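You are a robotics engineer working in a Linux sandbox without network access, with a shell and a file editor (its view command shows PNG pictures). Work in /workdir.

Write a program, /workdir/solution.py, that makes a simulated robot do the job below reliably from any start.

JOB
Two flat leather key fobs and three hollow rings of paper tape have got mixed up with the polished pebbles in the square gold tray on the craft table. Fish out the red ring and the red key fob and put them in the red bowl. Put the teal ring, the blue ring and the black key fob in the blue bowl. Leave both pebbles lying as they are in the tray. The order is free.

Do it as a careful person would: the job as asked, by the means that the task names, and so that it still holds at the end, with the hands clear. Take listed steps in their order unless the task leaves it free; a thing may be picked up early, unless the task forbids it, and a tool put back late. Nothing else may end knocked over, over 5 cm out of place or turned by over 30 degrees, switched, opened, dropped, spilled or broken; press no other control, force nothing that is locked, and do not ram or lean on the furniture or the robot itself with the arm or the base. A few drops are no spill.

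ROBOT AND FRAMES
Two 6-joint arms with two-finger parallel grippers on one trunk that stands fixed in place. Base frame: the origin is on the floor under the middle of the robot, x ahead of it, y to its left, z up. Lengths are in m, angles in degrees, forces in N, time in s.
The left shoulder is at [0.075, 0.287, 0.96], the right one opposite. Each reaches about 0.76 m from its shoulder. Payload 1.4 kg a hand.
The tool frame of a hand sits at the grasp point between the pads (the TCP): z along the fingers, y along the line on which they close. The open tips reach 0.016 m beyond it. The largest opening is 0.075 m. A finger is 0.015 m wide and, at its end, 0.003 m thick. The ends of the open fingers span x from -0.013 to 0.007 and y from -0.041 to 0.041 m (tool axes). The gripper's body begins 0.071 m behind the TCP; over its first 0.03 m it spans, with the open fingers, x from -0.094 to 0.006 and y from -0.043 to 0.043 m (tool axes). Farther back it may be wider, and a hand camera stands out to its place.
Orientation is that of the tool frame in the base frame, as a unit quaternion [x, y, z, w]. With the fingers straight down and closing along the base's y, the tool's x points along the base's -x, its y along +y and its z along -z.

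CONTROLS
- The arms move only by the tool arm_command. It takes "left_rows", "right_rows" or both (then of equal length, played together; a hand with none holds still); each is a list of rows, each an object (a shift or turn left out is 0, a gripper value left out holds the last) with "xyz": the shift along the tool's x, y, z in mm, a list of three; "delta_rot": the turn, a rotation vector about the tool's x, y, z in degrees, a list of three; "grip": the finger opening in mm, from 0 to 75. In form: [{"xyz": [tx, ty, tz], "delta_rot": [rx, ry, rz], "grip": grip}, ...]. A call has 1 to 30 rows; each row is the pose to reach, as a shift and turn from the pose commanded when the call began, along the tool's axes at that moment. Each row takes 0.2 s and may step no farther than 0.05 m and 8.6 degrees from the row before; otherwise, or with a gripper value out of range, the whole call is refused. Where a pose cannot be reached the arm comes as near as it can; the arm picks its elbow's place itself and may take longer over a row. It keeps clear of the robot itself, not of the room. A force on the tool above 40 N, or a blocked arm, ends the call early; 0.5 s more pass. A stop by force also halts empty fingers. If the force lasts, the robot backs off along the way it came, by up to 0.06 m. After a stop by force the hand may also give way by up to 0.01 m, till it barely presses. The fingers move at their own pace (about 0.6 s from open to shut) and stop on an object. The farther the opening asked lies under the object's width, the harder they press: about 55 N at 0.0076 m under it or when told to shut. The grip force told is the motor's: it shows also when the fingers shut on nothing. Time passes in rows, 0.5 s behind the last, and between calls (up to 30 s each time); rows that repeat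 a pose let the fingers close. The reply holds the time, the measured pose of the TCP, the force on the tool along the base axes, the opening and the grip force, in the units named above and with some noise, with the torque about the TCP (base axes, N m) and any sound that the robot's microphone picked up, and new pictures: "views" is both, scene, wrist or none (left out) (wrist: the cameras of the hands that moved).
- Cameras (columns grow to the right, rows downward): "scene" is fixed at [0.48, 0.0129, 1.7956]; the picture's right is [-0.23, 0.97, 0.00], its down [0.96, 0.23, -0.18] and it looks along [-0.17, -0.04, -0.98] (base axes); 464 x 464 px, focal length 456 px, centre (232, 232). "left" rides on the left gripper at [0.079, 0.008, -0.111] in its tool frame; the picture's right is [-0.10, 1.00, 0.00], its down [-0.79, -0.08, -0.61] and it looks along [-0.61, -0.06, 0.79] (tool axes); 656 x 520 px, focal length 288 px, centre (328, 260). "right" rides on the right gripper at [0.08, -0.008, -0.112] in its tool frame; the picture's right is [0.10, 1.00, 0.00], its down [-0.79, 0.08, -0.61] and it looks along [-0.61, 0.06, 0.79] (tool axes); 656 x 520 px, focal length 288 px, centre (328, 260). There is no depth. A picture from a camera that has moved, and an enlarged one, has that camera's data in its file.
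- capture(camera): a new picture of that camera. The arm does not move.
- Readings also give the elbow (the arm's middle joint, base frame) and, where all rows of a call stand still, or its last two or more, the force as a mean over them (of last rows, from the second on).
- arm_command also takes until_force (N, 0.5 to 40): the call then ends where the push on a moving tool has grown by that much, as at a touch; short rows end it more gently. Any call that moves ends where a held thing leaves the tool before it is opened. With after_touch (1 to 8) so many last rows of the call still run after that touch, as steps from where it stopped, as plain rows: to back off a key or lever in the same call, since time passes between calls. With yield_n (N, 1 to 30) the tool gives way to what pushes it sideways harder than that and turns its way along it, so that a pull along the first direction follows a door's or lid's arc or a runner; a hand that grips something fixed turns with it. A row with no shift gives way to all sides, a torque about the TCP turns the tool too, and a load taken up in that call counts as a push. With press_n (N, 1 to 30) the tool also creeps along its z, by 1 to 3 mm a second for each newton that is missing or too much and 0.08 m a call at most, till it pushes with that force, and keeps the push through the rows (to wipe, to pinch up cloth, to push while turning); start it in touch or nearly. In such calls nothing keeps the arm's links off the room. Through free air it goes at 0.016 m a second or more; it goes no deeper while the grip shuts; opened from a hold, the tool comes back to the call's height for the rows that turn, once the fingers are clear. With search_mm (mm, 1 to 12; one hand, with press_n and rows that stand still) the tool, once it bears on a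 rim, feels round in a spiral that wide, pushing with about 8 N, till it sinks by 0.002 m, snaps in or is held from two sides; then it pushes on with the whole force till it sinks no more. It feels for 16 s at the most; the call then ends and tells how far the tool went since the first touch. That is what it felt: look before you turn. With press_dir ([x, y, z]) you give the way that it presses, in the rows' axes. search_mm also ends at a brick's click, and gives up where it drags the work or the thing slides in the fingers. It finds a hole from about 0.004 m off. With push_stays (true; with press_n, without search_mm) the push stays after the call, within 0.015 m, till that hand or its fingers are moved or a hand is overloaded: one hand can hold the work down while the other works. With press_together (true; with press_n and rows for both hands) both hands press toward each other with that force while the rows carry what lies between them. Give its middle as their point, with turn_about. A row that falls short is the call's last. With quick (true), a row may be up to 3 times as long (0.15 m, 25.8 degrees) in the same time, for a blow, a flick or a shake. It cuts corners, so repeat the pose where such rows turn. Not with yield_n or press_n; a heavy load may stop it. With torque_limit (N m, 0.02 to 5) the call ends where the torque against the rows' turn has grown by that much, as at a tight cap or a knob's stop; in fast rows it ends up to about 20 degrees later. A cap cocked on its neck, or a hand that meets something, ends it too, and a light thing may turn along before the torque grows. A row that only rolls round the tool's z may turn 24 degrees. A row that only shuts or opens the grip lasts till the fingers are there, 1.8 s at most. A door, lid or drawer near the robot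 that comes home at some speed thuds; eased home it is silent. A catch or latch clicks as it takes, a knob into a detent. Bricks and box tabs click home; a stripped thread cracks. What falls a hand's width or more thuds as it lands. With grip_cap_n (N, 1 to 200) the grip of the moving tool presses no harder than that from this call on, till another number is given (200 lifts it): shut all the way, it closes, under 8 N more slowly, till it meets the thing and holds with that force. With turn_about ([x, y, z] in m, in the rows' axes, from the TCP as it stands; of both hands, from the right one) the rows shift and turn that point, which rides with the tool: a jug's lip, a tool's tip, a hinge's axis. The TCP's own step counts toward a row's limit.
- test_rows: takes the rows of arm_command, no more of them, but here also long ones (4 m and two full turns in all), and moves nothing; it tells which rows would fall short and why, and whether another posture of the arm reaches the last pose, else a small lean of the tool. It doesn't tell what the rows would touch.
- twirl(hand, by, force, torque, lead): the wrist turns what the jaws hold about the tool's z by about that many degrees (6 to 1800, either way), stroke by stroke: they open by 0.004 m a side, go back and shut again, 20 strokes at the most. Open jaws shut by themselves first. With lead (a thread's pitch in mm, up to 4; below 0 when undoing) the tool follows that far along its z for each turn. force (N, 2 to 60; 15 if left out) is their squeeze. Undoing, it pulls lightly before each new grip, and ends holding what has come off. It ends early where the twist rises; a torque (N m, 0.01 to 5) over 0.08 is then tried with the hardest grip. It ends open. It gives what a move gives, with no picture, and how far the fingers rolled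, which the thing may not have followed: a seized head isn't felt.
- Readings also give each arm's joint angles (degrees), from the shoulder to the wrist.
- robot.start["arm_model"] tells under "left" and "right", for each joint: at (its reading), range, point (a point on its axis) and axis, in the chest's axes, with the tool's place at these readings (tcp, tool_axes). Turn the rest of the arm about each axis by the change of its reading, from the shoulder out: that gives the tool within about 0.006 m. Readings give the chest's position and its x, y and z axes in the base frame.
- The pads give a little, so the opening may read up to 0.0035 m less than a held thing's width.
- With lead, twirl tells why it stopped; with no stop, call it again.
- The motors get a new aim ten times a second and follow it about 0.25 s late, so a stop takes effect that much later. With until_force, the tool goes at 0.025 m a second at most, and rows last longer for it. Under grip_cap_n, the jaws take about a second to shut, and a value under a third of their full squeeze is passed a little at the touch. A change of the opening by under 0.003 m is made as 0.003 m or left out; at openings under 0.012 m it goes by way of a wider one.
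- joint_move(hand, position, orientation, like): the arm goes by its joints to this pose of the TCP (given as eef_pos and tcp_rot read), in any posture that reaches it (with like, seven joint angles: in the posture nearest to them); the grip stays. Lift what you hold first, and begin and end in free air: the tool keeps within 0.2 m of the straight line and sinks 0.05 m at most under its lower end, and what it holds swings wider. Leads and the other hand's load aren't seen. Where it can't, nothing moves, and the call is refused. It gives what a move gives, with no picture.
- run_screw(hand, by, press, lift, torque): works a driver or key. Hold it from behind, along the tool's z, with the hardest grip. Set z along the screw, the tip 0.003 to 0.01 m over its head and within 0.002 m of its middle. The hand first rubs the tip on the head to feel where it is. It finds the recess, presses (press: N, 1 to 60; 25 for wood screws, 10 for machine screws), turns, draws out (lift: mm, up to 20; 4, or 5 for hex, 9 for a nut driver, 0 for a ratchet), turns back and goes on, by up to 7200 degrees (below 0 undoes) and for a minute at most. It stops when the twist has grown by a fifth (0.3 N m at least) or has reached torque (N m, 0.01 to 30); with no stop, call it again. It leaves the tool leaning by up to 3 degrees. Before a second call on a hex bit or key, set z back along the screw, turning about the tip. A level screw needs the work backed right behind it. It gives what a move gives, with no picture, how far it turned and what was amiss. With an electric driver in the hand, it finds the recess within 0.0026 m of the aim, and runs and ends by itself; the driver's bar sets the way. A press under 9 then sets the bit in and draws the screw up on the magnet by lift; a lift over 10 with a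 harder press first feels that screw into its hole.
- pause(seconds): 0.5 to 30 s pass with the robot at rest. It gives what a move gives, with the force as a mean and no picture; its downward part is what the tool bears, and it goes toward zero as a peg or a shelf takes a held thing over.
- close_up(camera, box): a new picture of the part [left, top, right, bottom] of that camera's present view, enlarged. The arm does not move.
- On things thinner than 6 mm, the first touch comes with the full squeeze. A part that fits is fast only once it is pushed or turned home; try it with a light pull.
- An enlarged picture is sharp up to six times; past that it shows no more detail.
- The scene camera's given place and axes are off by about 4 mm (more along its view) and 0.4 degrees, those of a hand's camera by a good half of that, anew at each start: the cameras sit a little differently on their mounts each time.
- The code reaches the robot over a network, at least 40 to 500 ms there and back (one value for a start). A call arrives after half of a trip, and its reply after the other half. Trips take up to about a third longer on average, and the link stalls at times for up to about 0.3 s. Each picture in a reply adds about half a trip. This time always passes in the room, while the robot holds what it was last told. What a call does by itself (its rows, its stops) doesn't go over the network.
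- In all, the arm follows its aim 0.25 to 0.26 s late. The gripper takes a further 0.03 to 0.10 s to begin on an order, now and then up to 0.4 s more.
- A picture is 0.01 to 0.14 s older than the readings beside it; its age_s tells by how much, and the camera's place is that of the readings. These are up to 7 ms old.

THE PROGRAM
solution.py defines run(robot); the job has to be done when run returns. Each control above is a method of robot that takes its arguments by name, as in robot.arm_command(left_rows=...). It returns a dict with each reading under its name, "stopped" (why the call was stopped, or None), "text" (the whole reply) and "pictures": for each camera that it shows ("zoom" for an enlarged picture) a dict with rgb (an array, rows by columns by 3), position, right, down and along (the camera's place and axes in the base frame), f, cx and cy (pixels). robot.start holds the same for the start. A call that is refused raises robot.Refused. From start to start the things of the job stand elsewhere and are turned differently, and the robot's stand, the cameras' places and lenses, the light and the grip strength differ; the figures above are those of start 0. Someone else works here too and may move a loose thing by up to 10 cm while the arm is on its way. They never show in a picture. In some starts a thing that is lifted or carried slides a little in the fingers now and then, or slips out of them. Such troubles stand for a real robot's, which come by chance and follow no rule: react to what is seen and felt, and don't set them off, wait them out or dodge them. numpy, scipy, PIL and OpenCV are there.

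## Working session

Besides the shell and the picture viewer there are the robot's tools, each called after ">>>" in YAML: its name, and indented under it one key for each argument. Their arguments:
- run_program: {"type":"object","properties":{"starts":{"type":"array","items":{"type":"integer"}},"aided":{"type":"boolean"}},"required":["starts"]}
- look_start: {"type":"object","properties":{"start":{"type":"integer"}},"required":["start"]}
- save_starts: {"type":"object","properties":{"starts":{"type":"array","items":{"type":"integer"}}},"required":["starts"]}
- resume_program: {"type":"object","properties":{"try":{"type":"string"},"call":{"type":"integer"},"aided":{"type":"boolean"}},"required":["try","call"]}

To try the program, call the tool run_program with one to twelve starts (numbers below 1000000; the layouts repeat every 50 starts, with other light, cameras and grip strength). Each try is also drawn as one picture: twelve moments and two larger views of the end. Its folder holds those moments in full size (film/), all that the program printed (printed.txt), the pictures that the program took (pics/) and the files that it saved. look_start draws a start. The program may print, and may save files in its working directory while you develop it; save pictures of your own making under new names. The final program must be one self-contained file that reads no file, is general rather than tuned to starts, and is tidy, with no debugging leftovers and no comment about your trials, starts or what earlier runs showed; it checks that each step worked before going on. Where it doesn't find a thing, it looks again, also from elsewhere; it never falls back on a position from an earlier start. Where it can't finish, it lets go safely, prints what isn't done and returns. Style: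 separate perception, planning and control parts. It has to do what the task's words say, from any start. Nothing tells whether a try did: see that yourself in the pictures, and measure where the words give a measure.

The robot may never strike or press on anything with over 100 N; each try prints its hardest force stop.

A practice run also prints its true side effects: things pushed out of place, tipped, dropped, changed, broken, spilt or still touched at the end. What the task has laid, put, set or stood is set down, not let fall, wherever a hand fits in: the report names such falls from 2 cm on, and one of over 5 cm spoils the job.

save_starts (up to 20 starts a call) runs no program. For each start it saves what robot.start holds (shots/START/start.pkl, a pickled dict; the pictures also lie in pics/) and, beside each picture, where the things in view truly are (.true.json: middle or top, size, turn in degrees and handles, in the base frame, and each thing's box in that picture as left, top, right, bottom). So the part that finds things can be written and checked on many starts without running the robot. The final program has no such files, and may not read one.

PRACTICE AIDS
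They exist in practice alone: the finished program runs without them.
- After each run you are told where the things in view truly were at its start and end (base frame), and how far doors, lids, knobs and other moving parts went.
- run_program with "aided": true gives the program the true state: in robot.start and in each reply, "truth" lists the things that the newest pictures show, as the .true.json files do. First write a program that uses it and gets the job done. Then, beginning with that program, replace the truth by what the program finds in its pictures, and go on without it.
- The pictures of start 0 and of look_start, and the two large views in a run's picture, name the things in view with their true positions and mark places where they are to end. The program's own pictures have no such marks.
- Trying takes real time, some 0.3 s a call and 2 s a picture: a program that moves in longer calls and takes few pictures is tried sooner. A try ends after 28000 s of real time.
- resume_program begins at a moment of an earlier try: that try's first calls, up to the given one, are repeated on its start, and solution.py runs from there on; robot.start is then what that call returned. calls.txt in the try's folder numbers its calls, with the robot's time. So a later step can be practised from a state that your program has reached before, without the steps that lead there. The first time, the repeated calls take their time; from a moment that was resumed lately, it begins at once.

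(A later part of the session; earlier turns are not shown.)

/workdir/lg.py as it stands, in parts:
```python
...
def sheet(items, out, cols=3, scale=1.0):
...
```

View /workdir/runs/005_start19/film.png

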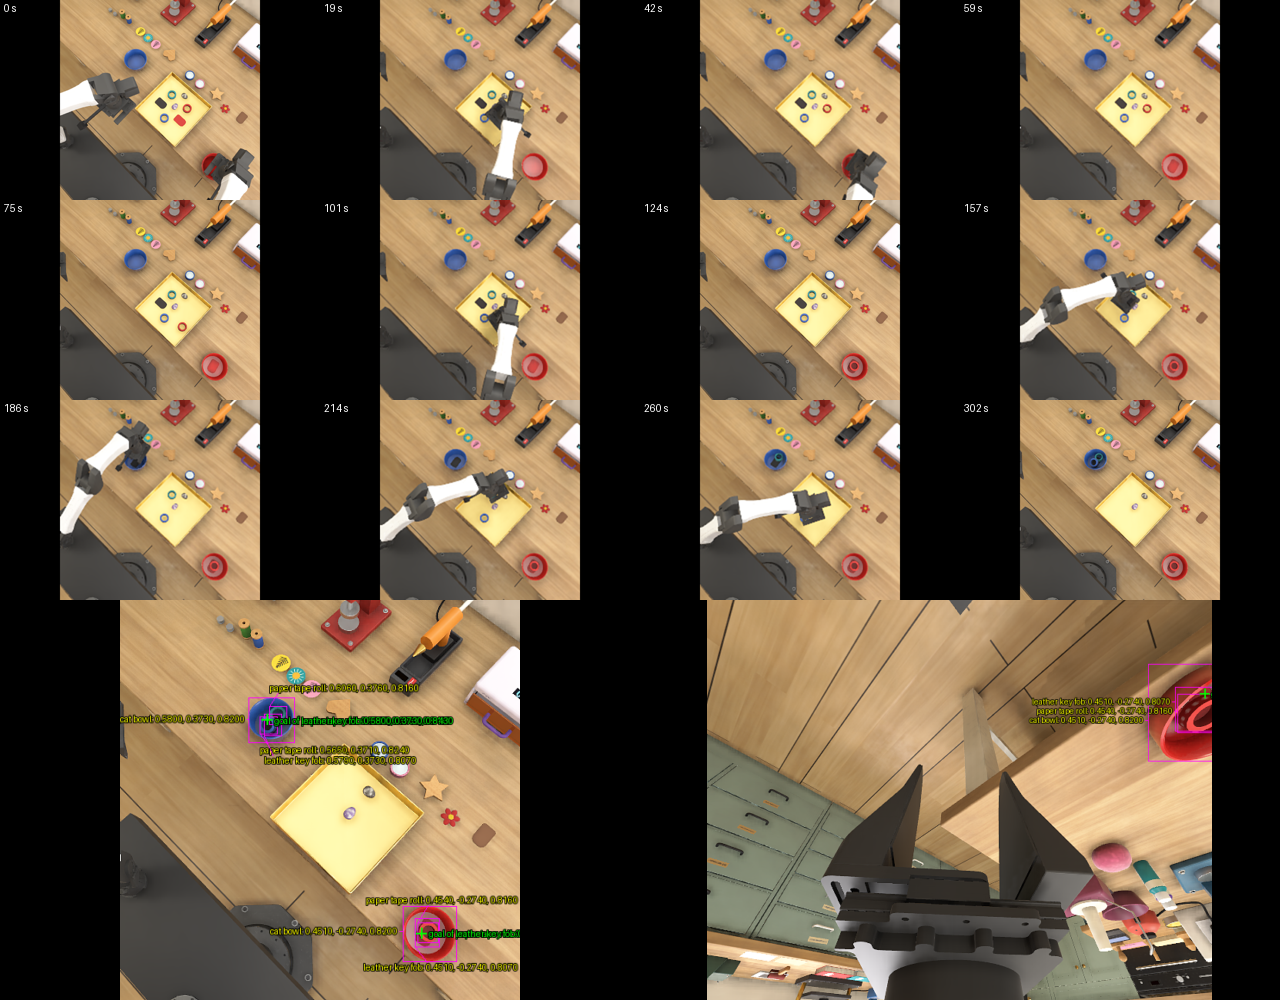

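```bash
cd /workdir && cat runs/005_start19/debug.txt | cut -c1-200
```

```text
      rise -146.2 lag 0.0
      rise 2.0 lag 0.0
      [log 3 ['scene'] ]
      [log 4 ['zoom'] ]
  gold tray 1.00 [0.5329 0.0437 0.845 ]
      [log 5 ['zoom'] ]
  red bowl 1.00 [ 0.4574 -0.2826  0.8405]
      [log 6 ['zoom'] ]
  blue bowl 1.00 [0.5888 0.3696 0.8405]
  red ring 0.94 [ 0.5833 -0.0065  0.812 ] tilt 0
  teal ring 0.92 [0.5834 0.0994 0.812 ] tilt 0
  blue ring 0.86 [0.4672 0.0441 0.812 ] tilt 0
  red key fob 1.00 [ 0.5127 -0.0216  0.8058] tilt 0
  black key fob 1.00 [0.5129 0.1095 0.8058] tilt 0
  pebbles [array([0.623, 0.047]), array([0.548, 0.048])]
TASK red key fob 1
    plan right direct True lean 27 closing [-1. -0.] width 0.040 gap 0.058 cost 2.7 of 2.7
      [log 8 ['right'] ]
    seen 1.00 [-9.3 12.1  6. ] tilt 0
    error [10.5 -9.9 -4.3] [-2.1  0.   1.1] support [1.   0.98 0.24 0.97 1.  ] sight [1.  1.  0.1 0.5 1. ] tilt 1 moved [ 0.5  0.9 -1.1] mount 0.98
    plan right direct True lean 24 closing [-1. -0.] width 0.040 gap 0.058 cost 2.4 of 2.5
      miss [-10.1  12.7 -11. ] [-1.   0.6 -0.5] lag [-0.1  1.  -4.4]
      miss [-0.2 -0.4 -0.6] [-0.3 -0.2 -1. ] lag [-0.4  0.5 -5. ]
      miss [1.1 1.4 7.6] [ 0.4 -0.7  0.1] lag [0.7 1.9 2.7]
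      miss [1.  1.1 3.5] [ 0.3 -0.6  0. ] lag [1.7 3.  6.2]
      miss [  1.    1.1 -26.5] [ 0.3 -0.6  0. ] lag [1.7 3.  6.2]
      miss [-1.4 -0.5  0.4] [-0.1  0.1 -0. ] lag [0.2 2.4 6.6]
      [log 13 ['right'] ]
    seen 1.00 [-0.1  0.9  0.3] tilt 0
    error [ 10.9 -10.8  -4.8] [-2.2  0.1  1.3] support [1.   0.97 0.   0.85 1.  ] sight [1.  0.9 0.  0.3 1. ] tilt 1 moved [ 0.2 -0.2  0.1] mount 0.98
      down [ -1.5   0.1 -24.1] [-0.  -0.  -0.2] lag 6.6 of 15.8 F [7.7, 2.8, 0.4]
      down [  0.2  -0.4 -14.4] [ 0.2 -0.1  0.1] lag 6.3 of 15.8 F [7.3, 2.6, -0.3]
      down [-0.1 -0.7 -8. ] [-0.   0.4  0.1] lag 4.3 of 15.8 F [5.3, 3.0, 0.0]
      down [-0.3 -0.2 -7.1] [-0.1  0.3  0.1] lag 3.2 of 15.8 F [3.6, 1.8, 0.5]
      down [ 0.7 -0.  -7.1] [0.1 0.2 0.2] lag 1.2 of 15.8 F [-3.4, -2.9, -0.7]
      down [-1.  -0.6 -9.9] [-0.1  0.4 -0.1] lag -3.6 of 15.8 F [-6.1, -2.8, 0.2]
      down [-1.5 -0.2 -9.5] [-0.2  0.4 -0. ] lag -7.1 of 15.8 F [-0.6, -0.6, 0.8]
      down [-0.3 -0.6 -6.3] [-0.1  0.2 -0.1] lag -7.4 of 15.8 F [5.8, 1.7, 1.1]
      down [ 0.2  0.6 -3.1] [ 0.2 -0.1 -0.1] lag -6.2 of 15.8 F [-2.4, -1.2, 1.1]
      down [0.5 0.3 0.2] [ 0.1 -0.  -0.1] lag -9.0 of 15.8 F [-0.1, 0.1, 2.1]
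    gap 0.0393 force 11.7 at [-0.6 -0.5  2.1]
      rise 55.1 lag -9.8
      rise 1.7 lag 7.8
    release cost 0.0 lean 24 closing [-0.17  0.98] seat [  0.    0.  -35.5]
      [log 28 ['right'] ]
    in hand 0.68 [ 2.1 -0.1  0.3 -0.2  0.4  0.1] gap 0.0393
    bowl 0.79 [ 5.4 -2.3 -2. ]
    error [ 5.  -7.7 -2.2] [-1.8  0.8  1.2] support [0.77] sight [0.8] tilt 0 moved [ 0. -0. -0.] mount 0.98
      miss [ 6.8 -5.1 -9.6] [-0.4 -0.6 -0.7] lag [-0.5 -3.3  4. ]
      miss [-1.   0.3 -8.4] [-0.1  1.4  0.2] lag [-1.5 -2.9 -4.4]
      miss [1.5 0.9 3. ] [ 0.2 -0.4  0.3] lag [-0.  -2.  -1.5]
      miss [  1.5   0.9 -23. ] [ 0.2 -0.4  0.3] lag [-0.  -2.  -1.5]
      miss [-2.5  0.6 -3.4] [0.2 0.1 0.2] lag [-2.6 -1.3 -4.9]
      miss [ 0.3 -0.1  1.2] [ 0.1 -0.1 -0. ] lag [-2.3 -1.4 -3.8]
      down [  0.3  -0.1 -20.8] [ 0.1 -0.1 -0. ] lag -3.8 of 11.7 F [0.3, -0.2, 1.0]
      down [  0.8   0.9 -11.1] [ 0.2 -0.1  0.1] lag -4.1 of 11.7 F [1.0, 0.2, 2.7]
      down [-0.8  0.3 -6.6] [ 0.1 -0.   0.1] lag -4.7 of 11.7 F [0.2, 0.3, 2.3]
      down [ 0.5 -0.1 -4.4] [-0.2  0.1 -0.2] lag -4.5 of 11.7 F [-0.1, 0.9, 1.2]
      down [ 0.3 -0.1  0.4] [-0.2  0.2 -0.2] lag -5.2 of 11.7 F [-0.9, 0.7, 2.4]
    released at [ 0.4572 -0.2824  0.8067] bottom 0.8047 gap 0.0393
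      rise 65.3 lag -5.0
      rise 0.4 lag 5.1
      rise 0.4 lag 5.1
      [log 40 ['scene'] ]
      [log 41 ['zoom'] ]
  gold tray 1.00 [0.5328 0.0438 0.845 ]
      [log 42 ['zoom'] ]
  red bowl 1.00 [ 0.4574 -0.2826  0.8405]
      [log 43 ['zoom'] ]
  blue bowl 1.00 [0.5888 0.3696 0.8405]
  red ring 0.93 [ 0.5833 -0.0065  0.812 ] tilt 0
  teal ring 0.92 [0.5834 0.0994 0.812 ] tilt 0
  blue ring 0.87 [0.4671 0.044  0.812 ] tilt 0
  red key fob 1.00 [ 0.4575 -0.2829  0.8068] tilt 0
  black key fob 1.00 [0.5129 0.1095 0.8058] tilt 0
  pebbles [array([0.623, 0.046]), array([0.547, 0.047])]
TASK red ring 1
    plan right direct True lean 33 closing [-0.34  0.94] width 0.044 gap 0.062 cost 1.8 of 1.9
      [log 45 ['right'] ]
    seen 0.00 [-14.5  21.5  -2.3] tilt 0
PRINT Setback: the red ring is not where it was
      rise -9.6 lag -5.3
      [log 47 ['scene'] ]
      [log 48 ['zoom'] ]
  gold tray 1.00 [0.5328 0.0438 0.845 ]
      [log 49 ['zoom'] ]
  red bowl 1.00 [ 0.4574 -0.2826  0.8405]
      [log 50 ['zoom'] ]
  blue bowl 1.00 [0.5888 0.3696 0.8405]
      [log 51 ['zoom'] ]
      [log 52 ['zoom'] ]
  red ring 0.85 [ 0.4963 -0.0508  0.812 ] tilt 0
  teal ring 0.92 [0.5834 0.0994 0.812 ] tilt 0
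  blue ring 0.87 [0.4671 0.0441 0.812 ] tilt 0
  red key fob 1.00 [ 0.4575 -0.2829  0.8068] tilt 0
  black key fob 1.00 [0.5129 0.1095 0.8058] tilt 0
  pebbles [array([0.624, 0.046]), array([0.547, 0.047])]
TASK red ring 2
    plan right direct True lean 15 closing [-0.98  0.17] width 0.044 gap 0.062 cost 0.3 of 0.4
      [log 54 ['right'] ]
    seen 0.94 [ 1.3 -1.3 -1.8] tilt 0
    error [ 9.8 -9.4 -2.2] [-2.4  0.3  1.4] support [0.94 0.98] sight [1.  0.6] tilt 0 moved [-0.1 -0.1  0.8] mount 1.00
    plan right direct True lean 15 closing [-0.98  0.17] width 0.044 gap 0.062 cost 0.3 of 0.4
      miss [  0.4  -1.5 -16.6] [0.4 0.3 0.4] lag [-0.6  0.  -3. ]
      miss [ 0.  -1.1 -0.6] [0.2 0.2 0. ] lag [-0.5 -1.  -3.6]
      miss [  0.   -1.1 -28.3] [0.2 0.2 0. ] lag [-0.5 -1.  -3.6]
      miss [-0.3 -1.1 -4.4] [-0.3  0.1 -0.3] lag [-0.8 -2.1 -8. ]
      [log 57 ['right'] ]
    seen 0.85 [ 1.3 -1.5 -0.1] tilt 0
    error [ 8.5 -8.3 -2.1] [-2.5  0.4  1.5] support [0.85 0.96] sight [1.  0.6] tilt 0 moved [-0.1 -0.3 -0. ] mount 1.00
      down [  0.9  -2.5 -29.6] [-0.2 -0.  -0.5] lag -8.0 of 14.9 F [0.0, 1.4, 0.8]
      down [ -0.1  -0.1 -18.6] [-0.2  0.1 -0.4] lag -7.0 of 14.9 F [0.5, 0.8, 1.3]
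      down [ 0.9  0.8 -7.4] [-0.1 -0.2 -0.2] lag -5.8 of 14.9 F [-6.0, -1.2, 0.5]
      down [ 0.4  0.1 -5. ] [ 0.1 -0.3 -0. ] lag -5.4 of 14.9 F [-3.4, -2.3, 0.9]
      down [-1.7 -1.1 -2.7] [-0.3  0.2 -0. ] lag -8.1 of 14.9 F [-0.5, -0.1, 1.5]
      down [-0.9 -0.8  0.8] [-0.1 -0.1 -0.1] lag -7.3 of 14.9 F [0.5, 0.5, 1.8]
    gap 0.0432 force 6.3 at [-0.8 -0.7  2.6]
      rise 53.5 lag -5.5
      rise 5.1 lag 10.8
      rise -7.4 lag 3.4
    release cost 0.2 lean 15 closing [-0.17  0.98] seat [  0.   0. -32.]
      [log 68 ['right'] ]
    in hand 0.72 [ 1.3  0.  -2.   0.2  3.2 -0. ] gap 0.0432
    bowl 0.87 [-0.  -0.3 -1.1]
    error [ 4.7 -7.6 -0.8] [-1.4  0.3  1.1] support [0.89] sight [0.7] tilt 0 moved [-0.  0. -0.] mount 1.00
      miss [ 1.5 -1.6 -4.3] [-0.4 -0.2 -0.7] lag [-0.4 -1.9  4.4]
      miss [  1.5  -1.6 -26.8] [-0.4 -0.2 -0.7] lag [-0.4 -1.9  4.4]
      miss [ -2.8  -0.5 -10.6] [-0.4  1.7 -0. ] lag [-3.2 -2.3 -6.2]
      miss [1.5 0.3 2.6] [ 0.1 -0.1  0.3] lag [-1.7 -2.  -3.7]
      down [  1.5   0.3 -19.4] [ 0.1 -0.1  0.3] lag -3.7 of 11.8 F [0.1, -0.1, 0.8]
      down [  0.    0.1 -10.5] [ 0.1 -0.1  0.3] lag -4.8 of 11.8 F [-0.5, 0.0, 1.0]
      down [-0.3  0.3 -5.5] [ 0.1 -0.1  0.2] lag -4.3 of 11.8 F [-0.1, 0.8, 1.3]
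      down [ 0.5  0.3 -4.1] [-0.  -0.2  0.1] lag -4.9 of 11.8 F [0.2, 0.5, 0.8]
      down [-0.3  0.4 -0. ] [ 0.1 -0.1  0.2] lag -6.0 of 11.8 F [0.4, -0.2, 2.3]
      down [-0.3  0.5 -0. ] [ 0.1 -0.1  0.2] lag -7.0 of 11.8 F [0.3, 0.5, 2.3]
      down [-0.3  0.6  0.3] [ 0.1 -0.1  0.3] lag -7.7 of 11.8 F [0.7, 0.2, 3.4]
    released at [ 0.4577 -0.2832  0.819 ] bottom 0.8097 gap 0.0432
      rise 64.1 lag -5.4
      rise 2.6 lag 7.4
      rise -0.8 lag 6.6
      rise -0.8 lag 6.6
      [log 81 ['scene'] ]
      [log 82 ['zoom'] ]
  gold tray 1.00 [0.5328 0.0438 0.845 ]
      [log 83 ['zoom'] ]
  red bowl 1.00 [ 0.4574 -0.2826  0.8405]
      [log 84 ['zoom'] ]
  blue bowl 1.00 [0.5888 0.3696 0.8405]
  red ring 0.92 [ 0.4613 -0.2838  0.813 ] tilt 0
  teal ring 0.92 [0.5834 0.0994 0.812 ] tilt 0
  blue ring 0.88 [0.4672 0.0441 0.812 ] tilt 0
  red key fob 0.98 [ 0.4575 -0.283   0.8068] tilt 0
  black key fob 1.00 [0.5129 0.1095 0.8058] tilt 0
  pebbles [array([0.622, 0.045]), array([0.547, 0.046])]
TASK black key fob 1
    plan left direct True lean 15 closing [1. 0.] width 0.040 gap 0.058 cost 1.5 of 2.5
      [log 86 ['left'] ]
    seen 0.95 [ 3.3 -9.4  2.8] tilt 0
    error [ 3.4  5.4 -2.7] [2.7 4.5 1.5] support [1.   0.97 0.97] sight [1.  1.  0.5] tilt 1 moved [ 0.1 -0.9 -1.5] mount 1.00
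    plan left direct True lean 12 closing [ 1. -0.] width 0.040 gap 0.058 cost 1.4 of 1.6
      miss [ -5.2  -6.8 -16.1] [ 0.  -3.9 -2.4] lag [-1.9  0.4 -4.5]
      miss [ 2.1 -1.9 11.4] [ 0.  -1.9  0.2] lag [ 0.2 -1.6  6.9]
      miss [ 0.8 -0.7  2. ] [-0.3 -0.2  0.1] lag [ 1.  -2.3  8.9]
      miss [  0.8  -0.7 -28. ] [-0.3 -0.2  0.1] lag [ 1.  -2.3  8.9]
      miss [-2.9  1.4 -9.6] [0.3 1.4 0.2] lag [-1.9 -1.  -0.6]
      miss [-1.7  0.9 -6. ] [0.3 1.  0.3] lag [-3.6 -0.1 -6.6]
      miss [ 1.8 -1.   1.8] [-0.2 -0.1 -0.1] lag [-1.8 -1.1 -4.7]
      [log 92 ['left'] ]
    seen 1.00 [-5.1 -1.6  0.8] tilt 0
    error [ 8.   6.8 -3.6] [2.7 4.  1.7] support [1.   0.99 0.64] sight [1.  0.8 0.3] tilt 1 moved [-0.2 -0.1  0.2] mount 1.00
      down [ -2.9  -2.2 -22.3] [-0.   0.3 -0.3] lag -4.9 of 14.6 F [-5.2, 1.9, -0.6]
      down [ -1.5   0.1 -14. ] [-0.2 -0.  -0.3] lag -6.6 of 14.6 F [-0.4, 0.6, 1.0]
      down [-0.3 -0.  -7. ] [-0.1 -0.1 -0.1] lag -7.6 of 14.6 F [-0.6, -0.3, 1.3]
      down [ 1.9 -0.5 -1. ] [-0.  -0.3  0.1] lag -3.6 of 14.6 F [2.4, 0.0, 1.4]
      down [ 1.8 -0.4 -0.5] [-0.  -0.3  0.1] lag -7.1 of 14.6 F [4.3, -0.7, 3.6]
      down [ 1.7 -0.3 -0.1] [ 0.1 -0.1 -0. ] lag -10.2 of 14.6 F [4.4, -1.0, 3.8]
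      down [ 1.8 -0.3  0.2] [ 0.1 -0.1 -0. ] lag -13.1 of 14.6 F [2.4, -0.9, 4.5]
      down [ 1.7 -0.2  0.3] [ 0.1 -0.1 -0. ] lag -14.5 of 14.6 F [2.9, 0.1, 5.0]
    gap 0.0395 force 9.6 at [ 1.7 -0.1  0.4]
      rise 54.3 lag -14.4
      rise 3.1 lag 8.4
      rise -5.4 lag 2.9
    release cost 0.0 lean 12 closing [-0.17  0.98] seat [  0.    0.  -35.5]
      [log 105 ['left'] ]
    in hand 0.86 [-1.2  0.3  1.7 -0.5 -0.1  0.2] gap 0.0395
    bowl 0.38 [-0.5 13.   0.4]
      [log 107 ['scene'] ]
      [log 108 ['zoom'] ]
  gold tray 0.81 [0.533  0.0438 0.845 ]
      [log 109 ['zoom'] ]
  red bowl 1.00 [ 0.4574 -0.2826  0.8405]
      [log 110 ['zoom'] ]
  blue bowl 1.00 [0.5888 0.3695 0.8405]
  red ring 0.91 [ 0.4614 -0.2838  0.813 ] tilt 0
  red key fob 0.98 [ 0.4575 -0.283   0.8068] tilt 0
  pebbles [array([0.573, 0.08 ]), array([0.469, 0.043])]
    release cost 0.0 lean 12 closing [-0.17  0.98] seat [  0.    0.  -35.5]
      [log 112 ['left'] ]
    in hand 0.88 [-0.2  0.   0.4  0.1 -0.   0. ] gap 0.0395
    bowl 0.91 [ 5.4 13.5  3.8]
    error [-2.9 -7.1 -5.5] [-0.9  4.3  1.3] support [0.98] sight [0.7] tilt 0 moved [ 0.  0. -0.] mount 1.00
      miss [  5.   11.2 -14.8] [0.9 1.6 0.8] lag [-1.1 -1.3 -5.7]
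      miss [-0.3  2.5 -0.3] [ 0.3  0.1 -0.3] lag [-1.3  1.3 -6.1]
      miss [ -0.3   2.5 -26.3] [ 0.3  0.1 -0.3] lag [-1.3  1.3 -6.1]
      miss [ 4.5  0.9 16.2] [ 0.5 -2.  -0.4] lag [ 3.2  2.2 10.1]
      miss [-0.2 -0.9 -0.4] [-0.2  0.1  0.3] lag [3.  1.3 9.7]
      down [ -0.2  -0.9 -22.4] [-0.2  0.1  0.3] lag 9.7 of 16.0 F [-1.7, -0.2, -1.7]
      down [  0.   -0.5 -13.5] [-0.2  0.1  0.2] lag 8.6 of 16.0 F [10.0, 1.8, -0.1]
      down [-0.6 -0.1 -7. ] [-0.2  0.2  0.2] lag 7.6 of 16.0 F [8.1, 0.7, -0.1]
      down [-0.1 -0.3 -6.8] [-0.   0.1 -0. ] lag 5.8 of 16.0 F [-1.9, 0.5, -1.0]
      down [-0.7  0.  -6.9] [-0.1  0.2 -0. ] lag 3.7 of 16.0 F [2.6, -0.2, -0.7]
      down [ 0.1  0.  -2.2] [-0. -0. -0.] lag 6.4 of 16.0 F [7.1, 1.4, 0.0]
      down [ 0.2 -0.3  1. ] [-0.  -0.  -0.1] lag 6.3 of 16.0 F [6.7, 1.3, -0.2]
    released at [0.5886 0.3698 0.806 ] bottom 0.8040 gap 0.0395
      rise 61.1 lag 4.5
    short: chest axes: [[1.0, 0.0, 0.0], [0.0, 1.0, 0.0], [0.0, 0.0, 1.0]]
      rise -2.7 lag 0.0
      rise -2.7 lag 0.0
      [log 125 ['scene'] ]
      [log 126 ['zoom'] ]
  gold tray 1.00 [0.5329 0.0438 0.845 ]
      [log 127 ['zoom'] ]
  red bowl 1.00 [ 0.4574 -0.2826  0.8405]
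      [log 128 ['zoom'] ]
  blue bowl 1.00 [0.5888 0.3696 0.8405]
  red ring 0.88 [ 0.4613 -0.2838  0.813 ] tilt 0
  teal ring 0.92 [0.5835 0.0994 0.812 ] tilt 0
  blue ring 0.87 [0.4672 0.044  0.812 ] tilt 0
  red key fob 0.98 [ 0.4575 -0.283   0.8068] tilt 0
  black key fob 1.00 [0.5877 0.3693 0.8068] tilt 0
  pebbles [array([0.623, 0.044]), array([0.548, 0.047])]
TASK teal ring 1
    plan left direct True lean 24 closing [0.34 0.94] width 0.044 gap 0.062 cost 0.9 of 1.5
      [log 130 ['left'] ]
    seen 0.98 [0.8 5.1 4.8] tilt 0
    error [ 6.8  1.9 -9.1] [1.5 4.2 1.8] support [0.98 0.85] sight [1.  0.3] tilt 0 moved [-0.8 -1.2 -0.5] mount 1.00
    plan left direct True lean 24 closing [0.34 0.94] width 0.044 gap 0.062 cost 0.9 of 1.5
      miss [ 1.5  1.9 -8.4] [ 1.2 -0.2 -0.4] lag [ 1.2 -1.8 -1.7]
      miss [-0.6  0.9 -1.9] [ 0.2  0.  -0. ] lag [ 0.6 -0.9 -3.6]
      miss [ -0.6   0.9 -30.9] [ 0.2  0.  -0. ] lag [ 0.6 -0.9 -3.6]
      miss [-1.6  1.1 -2.7] [0.3 0.2 0.1] lag [-1.   0.2 -6.3]
      [log 133 ['left'] ]
    seen 0.98 [-0.3 -0.7  0. ] tilt 0
    error [ 7.5  2.4 -9.5] [1.4 4.3 1.6] support [0.98 0.75] sight [1.  0.3] tilt 1 moved [-0.1 -0.1 -0. ] mount 1.00
      down [ -2.3   0.4 -27.3] [0.4 0.  0.3] lag -6.2 of 16.5 F [0.7, -0.3, 2.2]
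      down [  1.3  -1.1 -11.4] [-0.4 -0.2  0.3] lag -0.3 of 16.5 F [2.3, 0.0, 1.6]
      down [ -0.6  -0.2 -10. ] [-0.1  0.2  0.3] lag -4.3 of 16.5 F [1.3, 0.5, 2.0]
      down [ 0.  -0.2 -7.6] [ 0.   0.2 -0.2] lag -5.8 of 16.5 F [-0.7, 0.1, 1.5]
      down [-0.6  0.5 -5.3] [ 0.   0.2 -0.2] lag -5.5 of 16.5 F [0.1, 0.2, 1.7]
      down [ 0.1 -1.3 -1. ] [ 0.  -0.4 -0. ] lag -3.2 of 16.5 F [-10.3, 4.3, 0.4]
    gap 0.041 force 8.9 at [ 0.1 -0.9 -0.6]
      rise 53.5 lag -2.8
      rise 7.6 lag 13.4
      rise -9.1 lag 4.2
    release cost 0.7 lean 24 closing [0. 1.] seat [ 24.3   3.2 -32. ]
      [log 144 ['left'] ]
    in hand 0.77 [ 0.2 -0.1  0.2  0.1  0.7 -0. ] gap 0.0408
    bowl 0.98 [-5.7 -0.   2.3]
    error [ 2.7 -7.2 -7.7] [-0.9  4.1  1.3] support [0.98] sight [0.7] tilt 0 moved [-0.  0. -0.] mount 1.00
      miss [-5.1 -1.2 -7. ] [-0.2 -0.  -0. ] lag [ 0.4 -1.3 -1.6]
      miss [ 1.5  0.3 12.5] [ 0.  -1.4  0. ] lag [ 1.9 -1.  10.9]
      miss [-0.8  0.7  2.4] [ 0.2 -0.1  0.2] lag [ 1.1 -0.2 13.3]
      miss [ -0.8   0.7 -20.1] [ 0.2 -0.1  0.2] lag [ 1.1 -0.2 13.3]
      miss [ 1.9  0.7 -1.2] [0.2 0.1 0.2] lag [ 3.   0.5 12.1]
      miss [-0.9 -0.1 -4.8] [-0.2  0.8 -0.1] lag [2.1 0.5 7.3]
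      miss [-1.7 -0.3 -7. ] [-0.1  0.5 -0.1] lag [0.4 0.2 0.3]
      down [ -2.3  -0.1 -28. ] [-0.1  0.7 -0.1] lag -5.7 of 16.6 F [1.7, -0.8, 1.7]
      down [  2.3   0.3 -15.6] [ 0.1 -0.3 -0.1] lag -3.3 of 16.6 F [-1.3, -0.4, 1.0]
      down [ 0.7 -0.1 -6.9] [ 0.1 -0.4 -0.1] lag -4.2 of 16.6 F [-8.5, -2.0, 1.7]
      down [ 1.   0.2 -3.8] [ 0.1 -0.4  0.3] lag -3.1 of 16.6 F [0.6, -0.5, 0.7]
      down [1.3 0.1 0.1] [ 0.1 -0.4  0.3] lag -4.0 of 16.6 F [0.0, -0.2, 1.9]
    released at [0.6117 0.3726 0.8167] bottom 0.8082 gap 0.0408
      rise 59.5 lag -3.5
      rise 3.6 lag 10.2
      rise -8.3 lag 2.0
      rise -8.3 lag 2.0
      [log 159 ['scene'] ]
      [log 160 ['zoom'] ]
  gold tray 0.98 [0.533  0.0437 0.845 ]
      [log 161 ['zoom'] ]
  red bowl 1.00 [ 0.4574 -0.2826  0.8405]
      [log 162 ['zoom'] ]
  blue bowl 1.00 [0.5892 0.3697 0.8405]
  red ring 0.92 [ 0.4613 -0.2838  0.813 ] tilt 0
  teal ring 0.92 [0.6165 0.3748 0.813 ] tilt 0
      [log 163 ['zoom'] ]
      [log 164 ['zoom'] ]
  blue ring 0.85 [0.4672 0.044  0.812 ] tilt 0
  red key fob 0.98 [ 0.4575 -0.283   0.8068] tilt 0
  black key fob 0.61 [0.5709 0.3661 0.8068] tilt 0
  pebbles [array([0.623, 0.044]), array([0.548, 0.047])]
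TASK blue ring 1
    plan left direct True lean 12 closing [0.5  0.87] width 0.044 gap 0.062 cost 0.3 of 1.0
      [log 166 ['left'] ]
    seen 0.95 [-0.7  2.1  1. ] tilt 0
    error [ 8.8  4.9 -4.7] [3.3 3.5 1.8] support [0.95] sight [1.] tilt 1 moved [-0.  0.  0.] mount 1.00
    plan left direct True lean 12 closing [0.5  0.87] width 0.044 gap 0.062 cost 0.3 of 1.0
      miss [  2.4  -0.4 -14.1] [-0.1 -0.   0. ] lag [ 3.2 -2.3 -1. ]
      miss [-1.8  1.8 -2.8] [ 0.6  0.3 -0.2] lag [ 1.4 -0.4 -3.8]
      miss [ -1.8   1.8 -31.3] [ 0.6  0.3 -0.2] lag [ 1.4 -0.4 -3.8]
      miss [ 0.6  1.1 -1.7] [ 0.1 -0.2 -0.1] lag [ 2.   0.7 -5.6]
      [log 169 ['left'] ]
    seen 0.97 [ 0.5 -0.5 -0.1] tilt 0
    error [ 8.5  5.4 -4.9] [3.1 3.4 1.8] support [0.98] sight [1.] tilt 1 moved [-0.  0.  0.] mount 1.00
      down [  1.    0.6 -26.4] [ 0.3 -0.1 -0.1] lag -5.5 of 14.2 F [0.2, 0.5, 0.7]
      down [ -1.    1.2 -16.1] [-0.   0.   0.1] lag -5.2 of 14.2 F [-0.4, -0.2, 1.1]
      down [-1.2  0.2 -5.2] [-0.   0.1  0.1] lag -4.3 of 14.2 F [2.9, -2.4, 1.7]
      down [ 0.2 -0.7 -2.2] [-0.2 -0.   0.1] lag -3.3 of 14.2 F [1.1, -0.7, 0.6]
      down [ 1.7 -1.3  0.9] [-0.2 -0.2  0.2] lag -2.4 of 14.2 F [0.4, -0.4, 1.4]
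    gap 0.042 force 7.8 at [ 1.9 -1.1  0.9]
      rise 53.0 lag -2.4
      rise 5.6 lag 10.7
      rise -4.9 lag 5.4
    release cost 1.5 lean 12 closing [-0.17  0.98] seat [-24.1  -4.5 -32. ]
      [log 179 ['left'] ]
    in hand 0.59 [ 0.1 -0.1 -1.6 -0.1 -2.   0. ] gap 0.042
    bowl 0.90 [-0.1  0.1 -4. ]
    error [-2.1 -6.9 -1.7] [-1.6  5.2  1.5] support [0.9] sight [0.6] tilt 0 moved [-0.  0.  0.] mount 1.00
      miss [  0.3   0.7 -13.8] [ 0.5 -0.7  0.1] lag [ 1.   0.9 -0.7]
      miss [ 1.5 -0.1  5.9] [ 0.5 -1.  -0.1] lag [2.5 0.9 5.2]
      miss [ 0.5 -0.3  5.7] [ 0.3 -0.6 -0. ] lag [ 3.   0.6 10.9]
      miss [-0.5  0.3  1.2] [-0.1  0.   0.1] lag [ 2.4  1.  12.1]
      miss [ -0.5   0.3 -21.3] [-0.1  0.   0.1] lag [ 2.4  1.  12.1]
      miss [ 0.6  0.1 -3.4] [-0.1  0.  -0.1] lag [3.  1.1 8.7]
      down [  0.6   0.1 -25.4] [-0.1  0.  -0.1] lag 8.7 of 15.2 F [6.7, 0.8, 0.8]
      down [ -1.7  -0.3 -20.7] [-0.3  0.7 -0.1] lag 3.4 of 15.2 F [0.8, 0.5, -0.1]
      down [ -0.   -1.1 -12.6] [-0.1  0.5 -0.2] lag 1.5 of 15.2 F [-4.1, -0.8, 0.0]
      down [ -1.   -0.6 -12.1] [-0.1  0.4 -0.1] lag -4.6 of 15.2 F [-4.6, 0.1, 0.6]
      down [ -0.9  -0.7 -11.3] [-0.   0.4  0.2] lag -9.9 of 15.2 F [-5.5, -1.2, 3.0]
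      down [ -0.9   0.1 -10.9] [-0.   0.4  0.2] lag -14.8 of 15.2 F [0.5, 0.7, 5.1]
    released at [0.5661 0.3651 0.8275] bottom 0.8193 gap 0.0405
      rise 59.9 lag -4.8
      rise 1.7 lag 7.8
      rise 1.7 lag 7.8
      [log 192 ['scene'] ]
      [log 193 ['zoom'] ]
  gold tray 1.00 [0.5329 0.0437 0.845 ]
      [log 194 ['zoom'] ]
  red bowl 0.98 [ 0.4574 -0.2826  0.8405]
      [log 195 ['zoom'] ]
  blue bowl 1.00 [0.5892 0.3697 0.8405]
  red ring 0.92 [ 0.4613 -0.2838  0.813 ] tilt 0
      [log 196 ['zoom'] ]
      [log 197 ['zoom'] ]
  teal ring 0.81 [0.6164 0.3741 0.813 ] tilt 0
  blue ring 0.91 [0.575  0.369  0.8214] tilt 25
  red key fob 0.98 [ 0.4575 -0.283   0.8068] tilt 0
  black key fob 0.42 [0.5925 0.3737 0.8068] tilt 0
  pebbles [array([0.623, 0.044]), array([0.548, 0.047])]
PRINT Done: all five things were set down and seen in their bowls.
cpu 49.234348822
```

```bash
cd /workdir && cat lg.py viz.py t7.py && python3 -c "
import lg
lg.sheet([('005_start19',k) for k in (105,112,144,179)],'view/a.png')"
```

```text
import pickle, sys, numpy as np
from PIL import Image
def load(run): return pickle.load(open(f'/workdir/runs/{run}/log.pkl','rb'))
def sheet(items, out, cols=3, scale=1.0):
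    ims=[]
    for run,k in items:
        L=load(run); r=L[k][2]
        for cam,p in r['pictures'].items():
            im=Image.fromarray(np.asarray(p['rgb']).astype(np.uint8))
            if scale!=1: im=im.resize((int(im.width*scale),int(im.height*scale)),Image.LANCZOS)
            ims.append(im)
    w=max(i.width for i in ims); h=max(i.height for i in ims)
    rows=(len(ims)+cols-1)//cols
    S=Image.new('RGB',(w*min(cols,len(ims)),h*rows))
    for i,im in enumerate(ims): S.paste(im,((i%cols)*w,(i//cols)*h))
    S.save(out); print(S.size)
if __name__=='__main__':
    run=sys.argv[1]; sheet([(run,int(k)) for k in sys.argv[3:]], sys.argv[2])
from PIL import Image, ImageDraw
import numpy as np
def overlay(P, view, things, out=None, zoom=2, box=None):
    im=Image.fromarray(view.rgb.clip(0,255).astype(np.uint8)).resize((view.rgb.shape[1]*zoom,view.rgb.shape[0]*zoom),Image.BICUBIC)
    d=ImageDraw.Draw(im)
    for t in things:
        pts,n=P.model_edges(view,t); px=view.project(pts)
        off,found,ins=P.find_edges(view,P.contrast_image(view,t.colour),px,n,3)
        for (x,y),o,f,s in zip((px+.5)*zoom,off,found,ins):
            c=(0,255,0) if f and abs(o)<1.5 else ((255,255,255) if s else (90,90,90))
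            d.ellipse((x-1.5,y-1.5,x+1.5,y+1.5),fill=c)
    if box: im=im.crop([int(b*zoom) for b in box])
    if out: im.save(out)
    return im
def tile(ims,out,cols=3):
    w=max(i.width for i in ims); h=max(i.height for i in ims)
    S=Image.new('RGB',(w*min(cols,len(ims)),h*((len(ims)+cols-1)//cols)))
    for i,im in enumerate(ims): S.paste(im,((i%cols)*w,(i//cols)*h))
    S.save(out)
# offline: replay hand pictures of v1 runs through the new perception
import sys,time; from lg import *; import core as P; from core import *; from viz import *
np.set_printoptions(suppress=True, linewidth=220, precision=3)
class Fake:
    Refused=KeyError
    def __init__(s,L): s.L=L; s.start=L[0][2]; s.k=0
    def capture(s,**kw): return s.L[s.k][2]
    def close_up(s,camera,box):
        # nearest logged zoom if it matches the tray, else crop
        p=s.L[s.k][2]['pictures']['scene']; l,t,r,b=box; z=464/(r-l)
        q=s.L[s.k+1][2]['pictures']['zoom']
        if abs(q['f']-p['f']*z)<0.05*q['f'] and abs((p['cx']-l)*z-q['cx'])<25 and abs((p['cy']-t)*z-q['cy'])<25: return s.L[s.k+1][2]
        return {'pictures':{'zoom':dict(p,rgb=cv2.resize(np.asarray(p['rgb'])[t:b,l:r],(464,464),interpolation=cv2.INTER_CUBIC),f=p['f']*z,cx=(p['cx']-l)*z,cy=(p['cy']-t)*z)}}
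    def arm_command(s,**kw): return s.L[s.k][2]
for run,seq in (('004_start19',[(4,'right',0,7,12),(29,'right',1,32,40),(54,'left',2,57,63),(89,'left',3,92,97),(124,'left',4,127,132)]),):
    L=load(run); F=Fake(L); job=Job(F)
    for ks,side,ti,k1,k2 in seq:
        F.k=ks; t=time.time(); job.survey(job.tasks[ti:]); print('survey %.1fs'%(time.time()-t))
        task=job.tasks[ti]; item=job.scene.items[task.name]; arm=job.arms[side=='right']
        t=time.time(); job.plan(task,item,[arm]); print('plan %.1fs'%(time.time()-t))
        for k,r in ((k1,0.03),(k2,0.01)):
            F.k=k; t=time.time(); item=job.sight_item(arm,item,r,True); print('sight %.1fs'%(time.time()-t))
            v=arm.look(); print('   pebbles in hand view',[(p.mean(0).round(3),np.ptp(p,axis=0).round(3)) for p in find_pebbles(v,job.scene.tray,job.scene.items.values())])
(1968, 1040)
```

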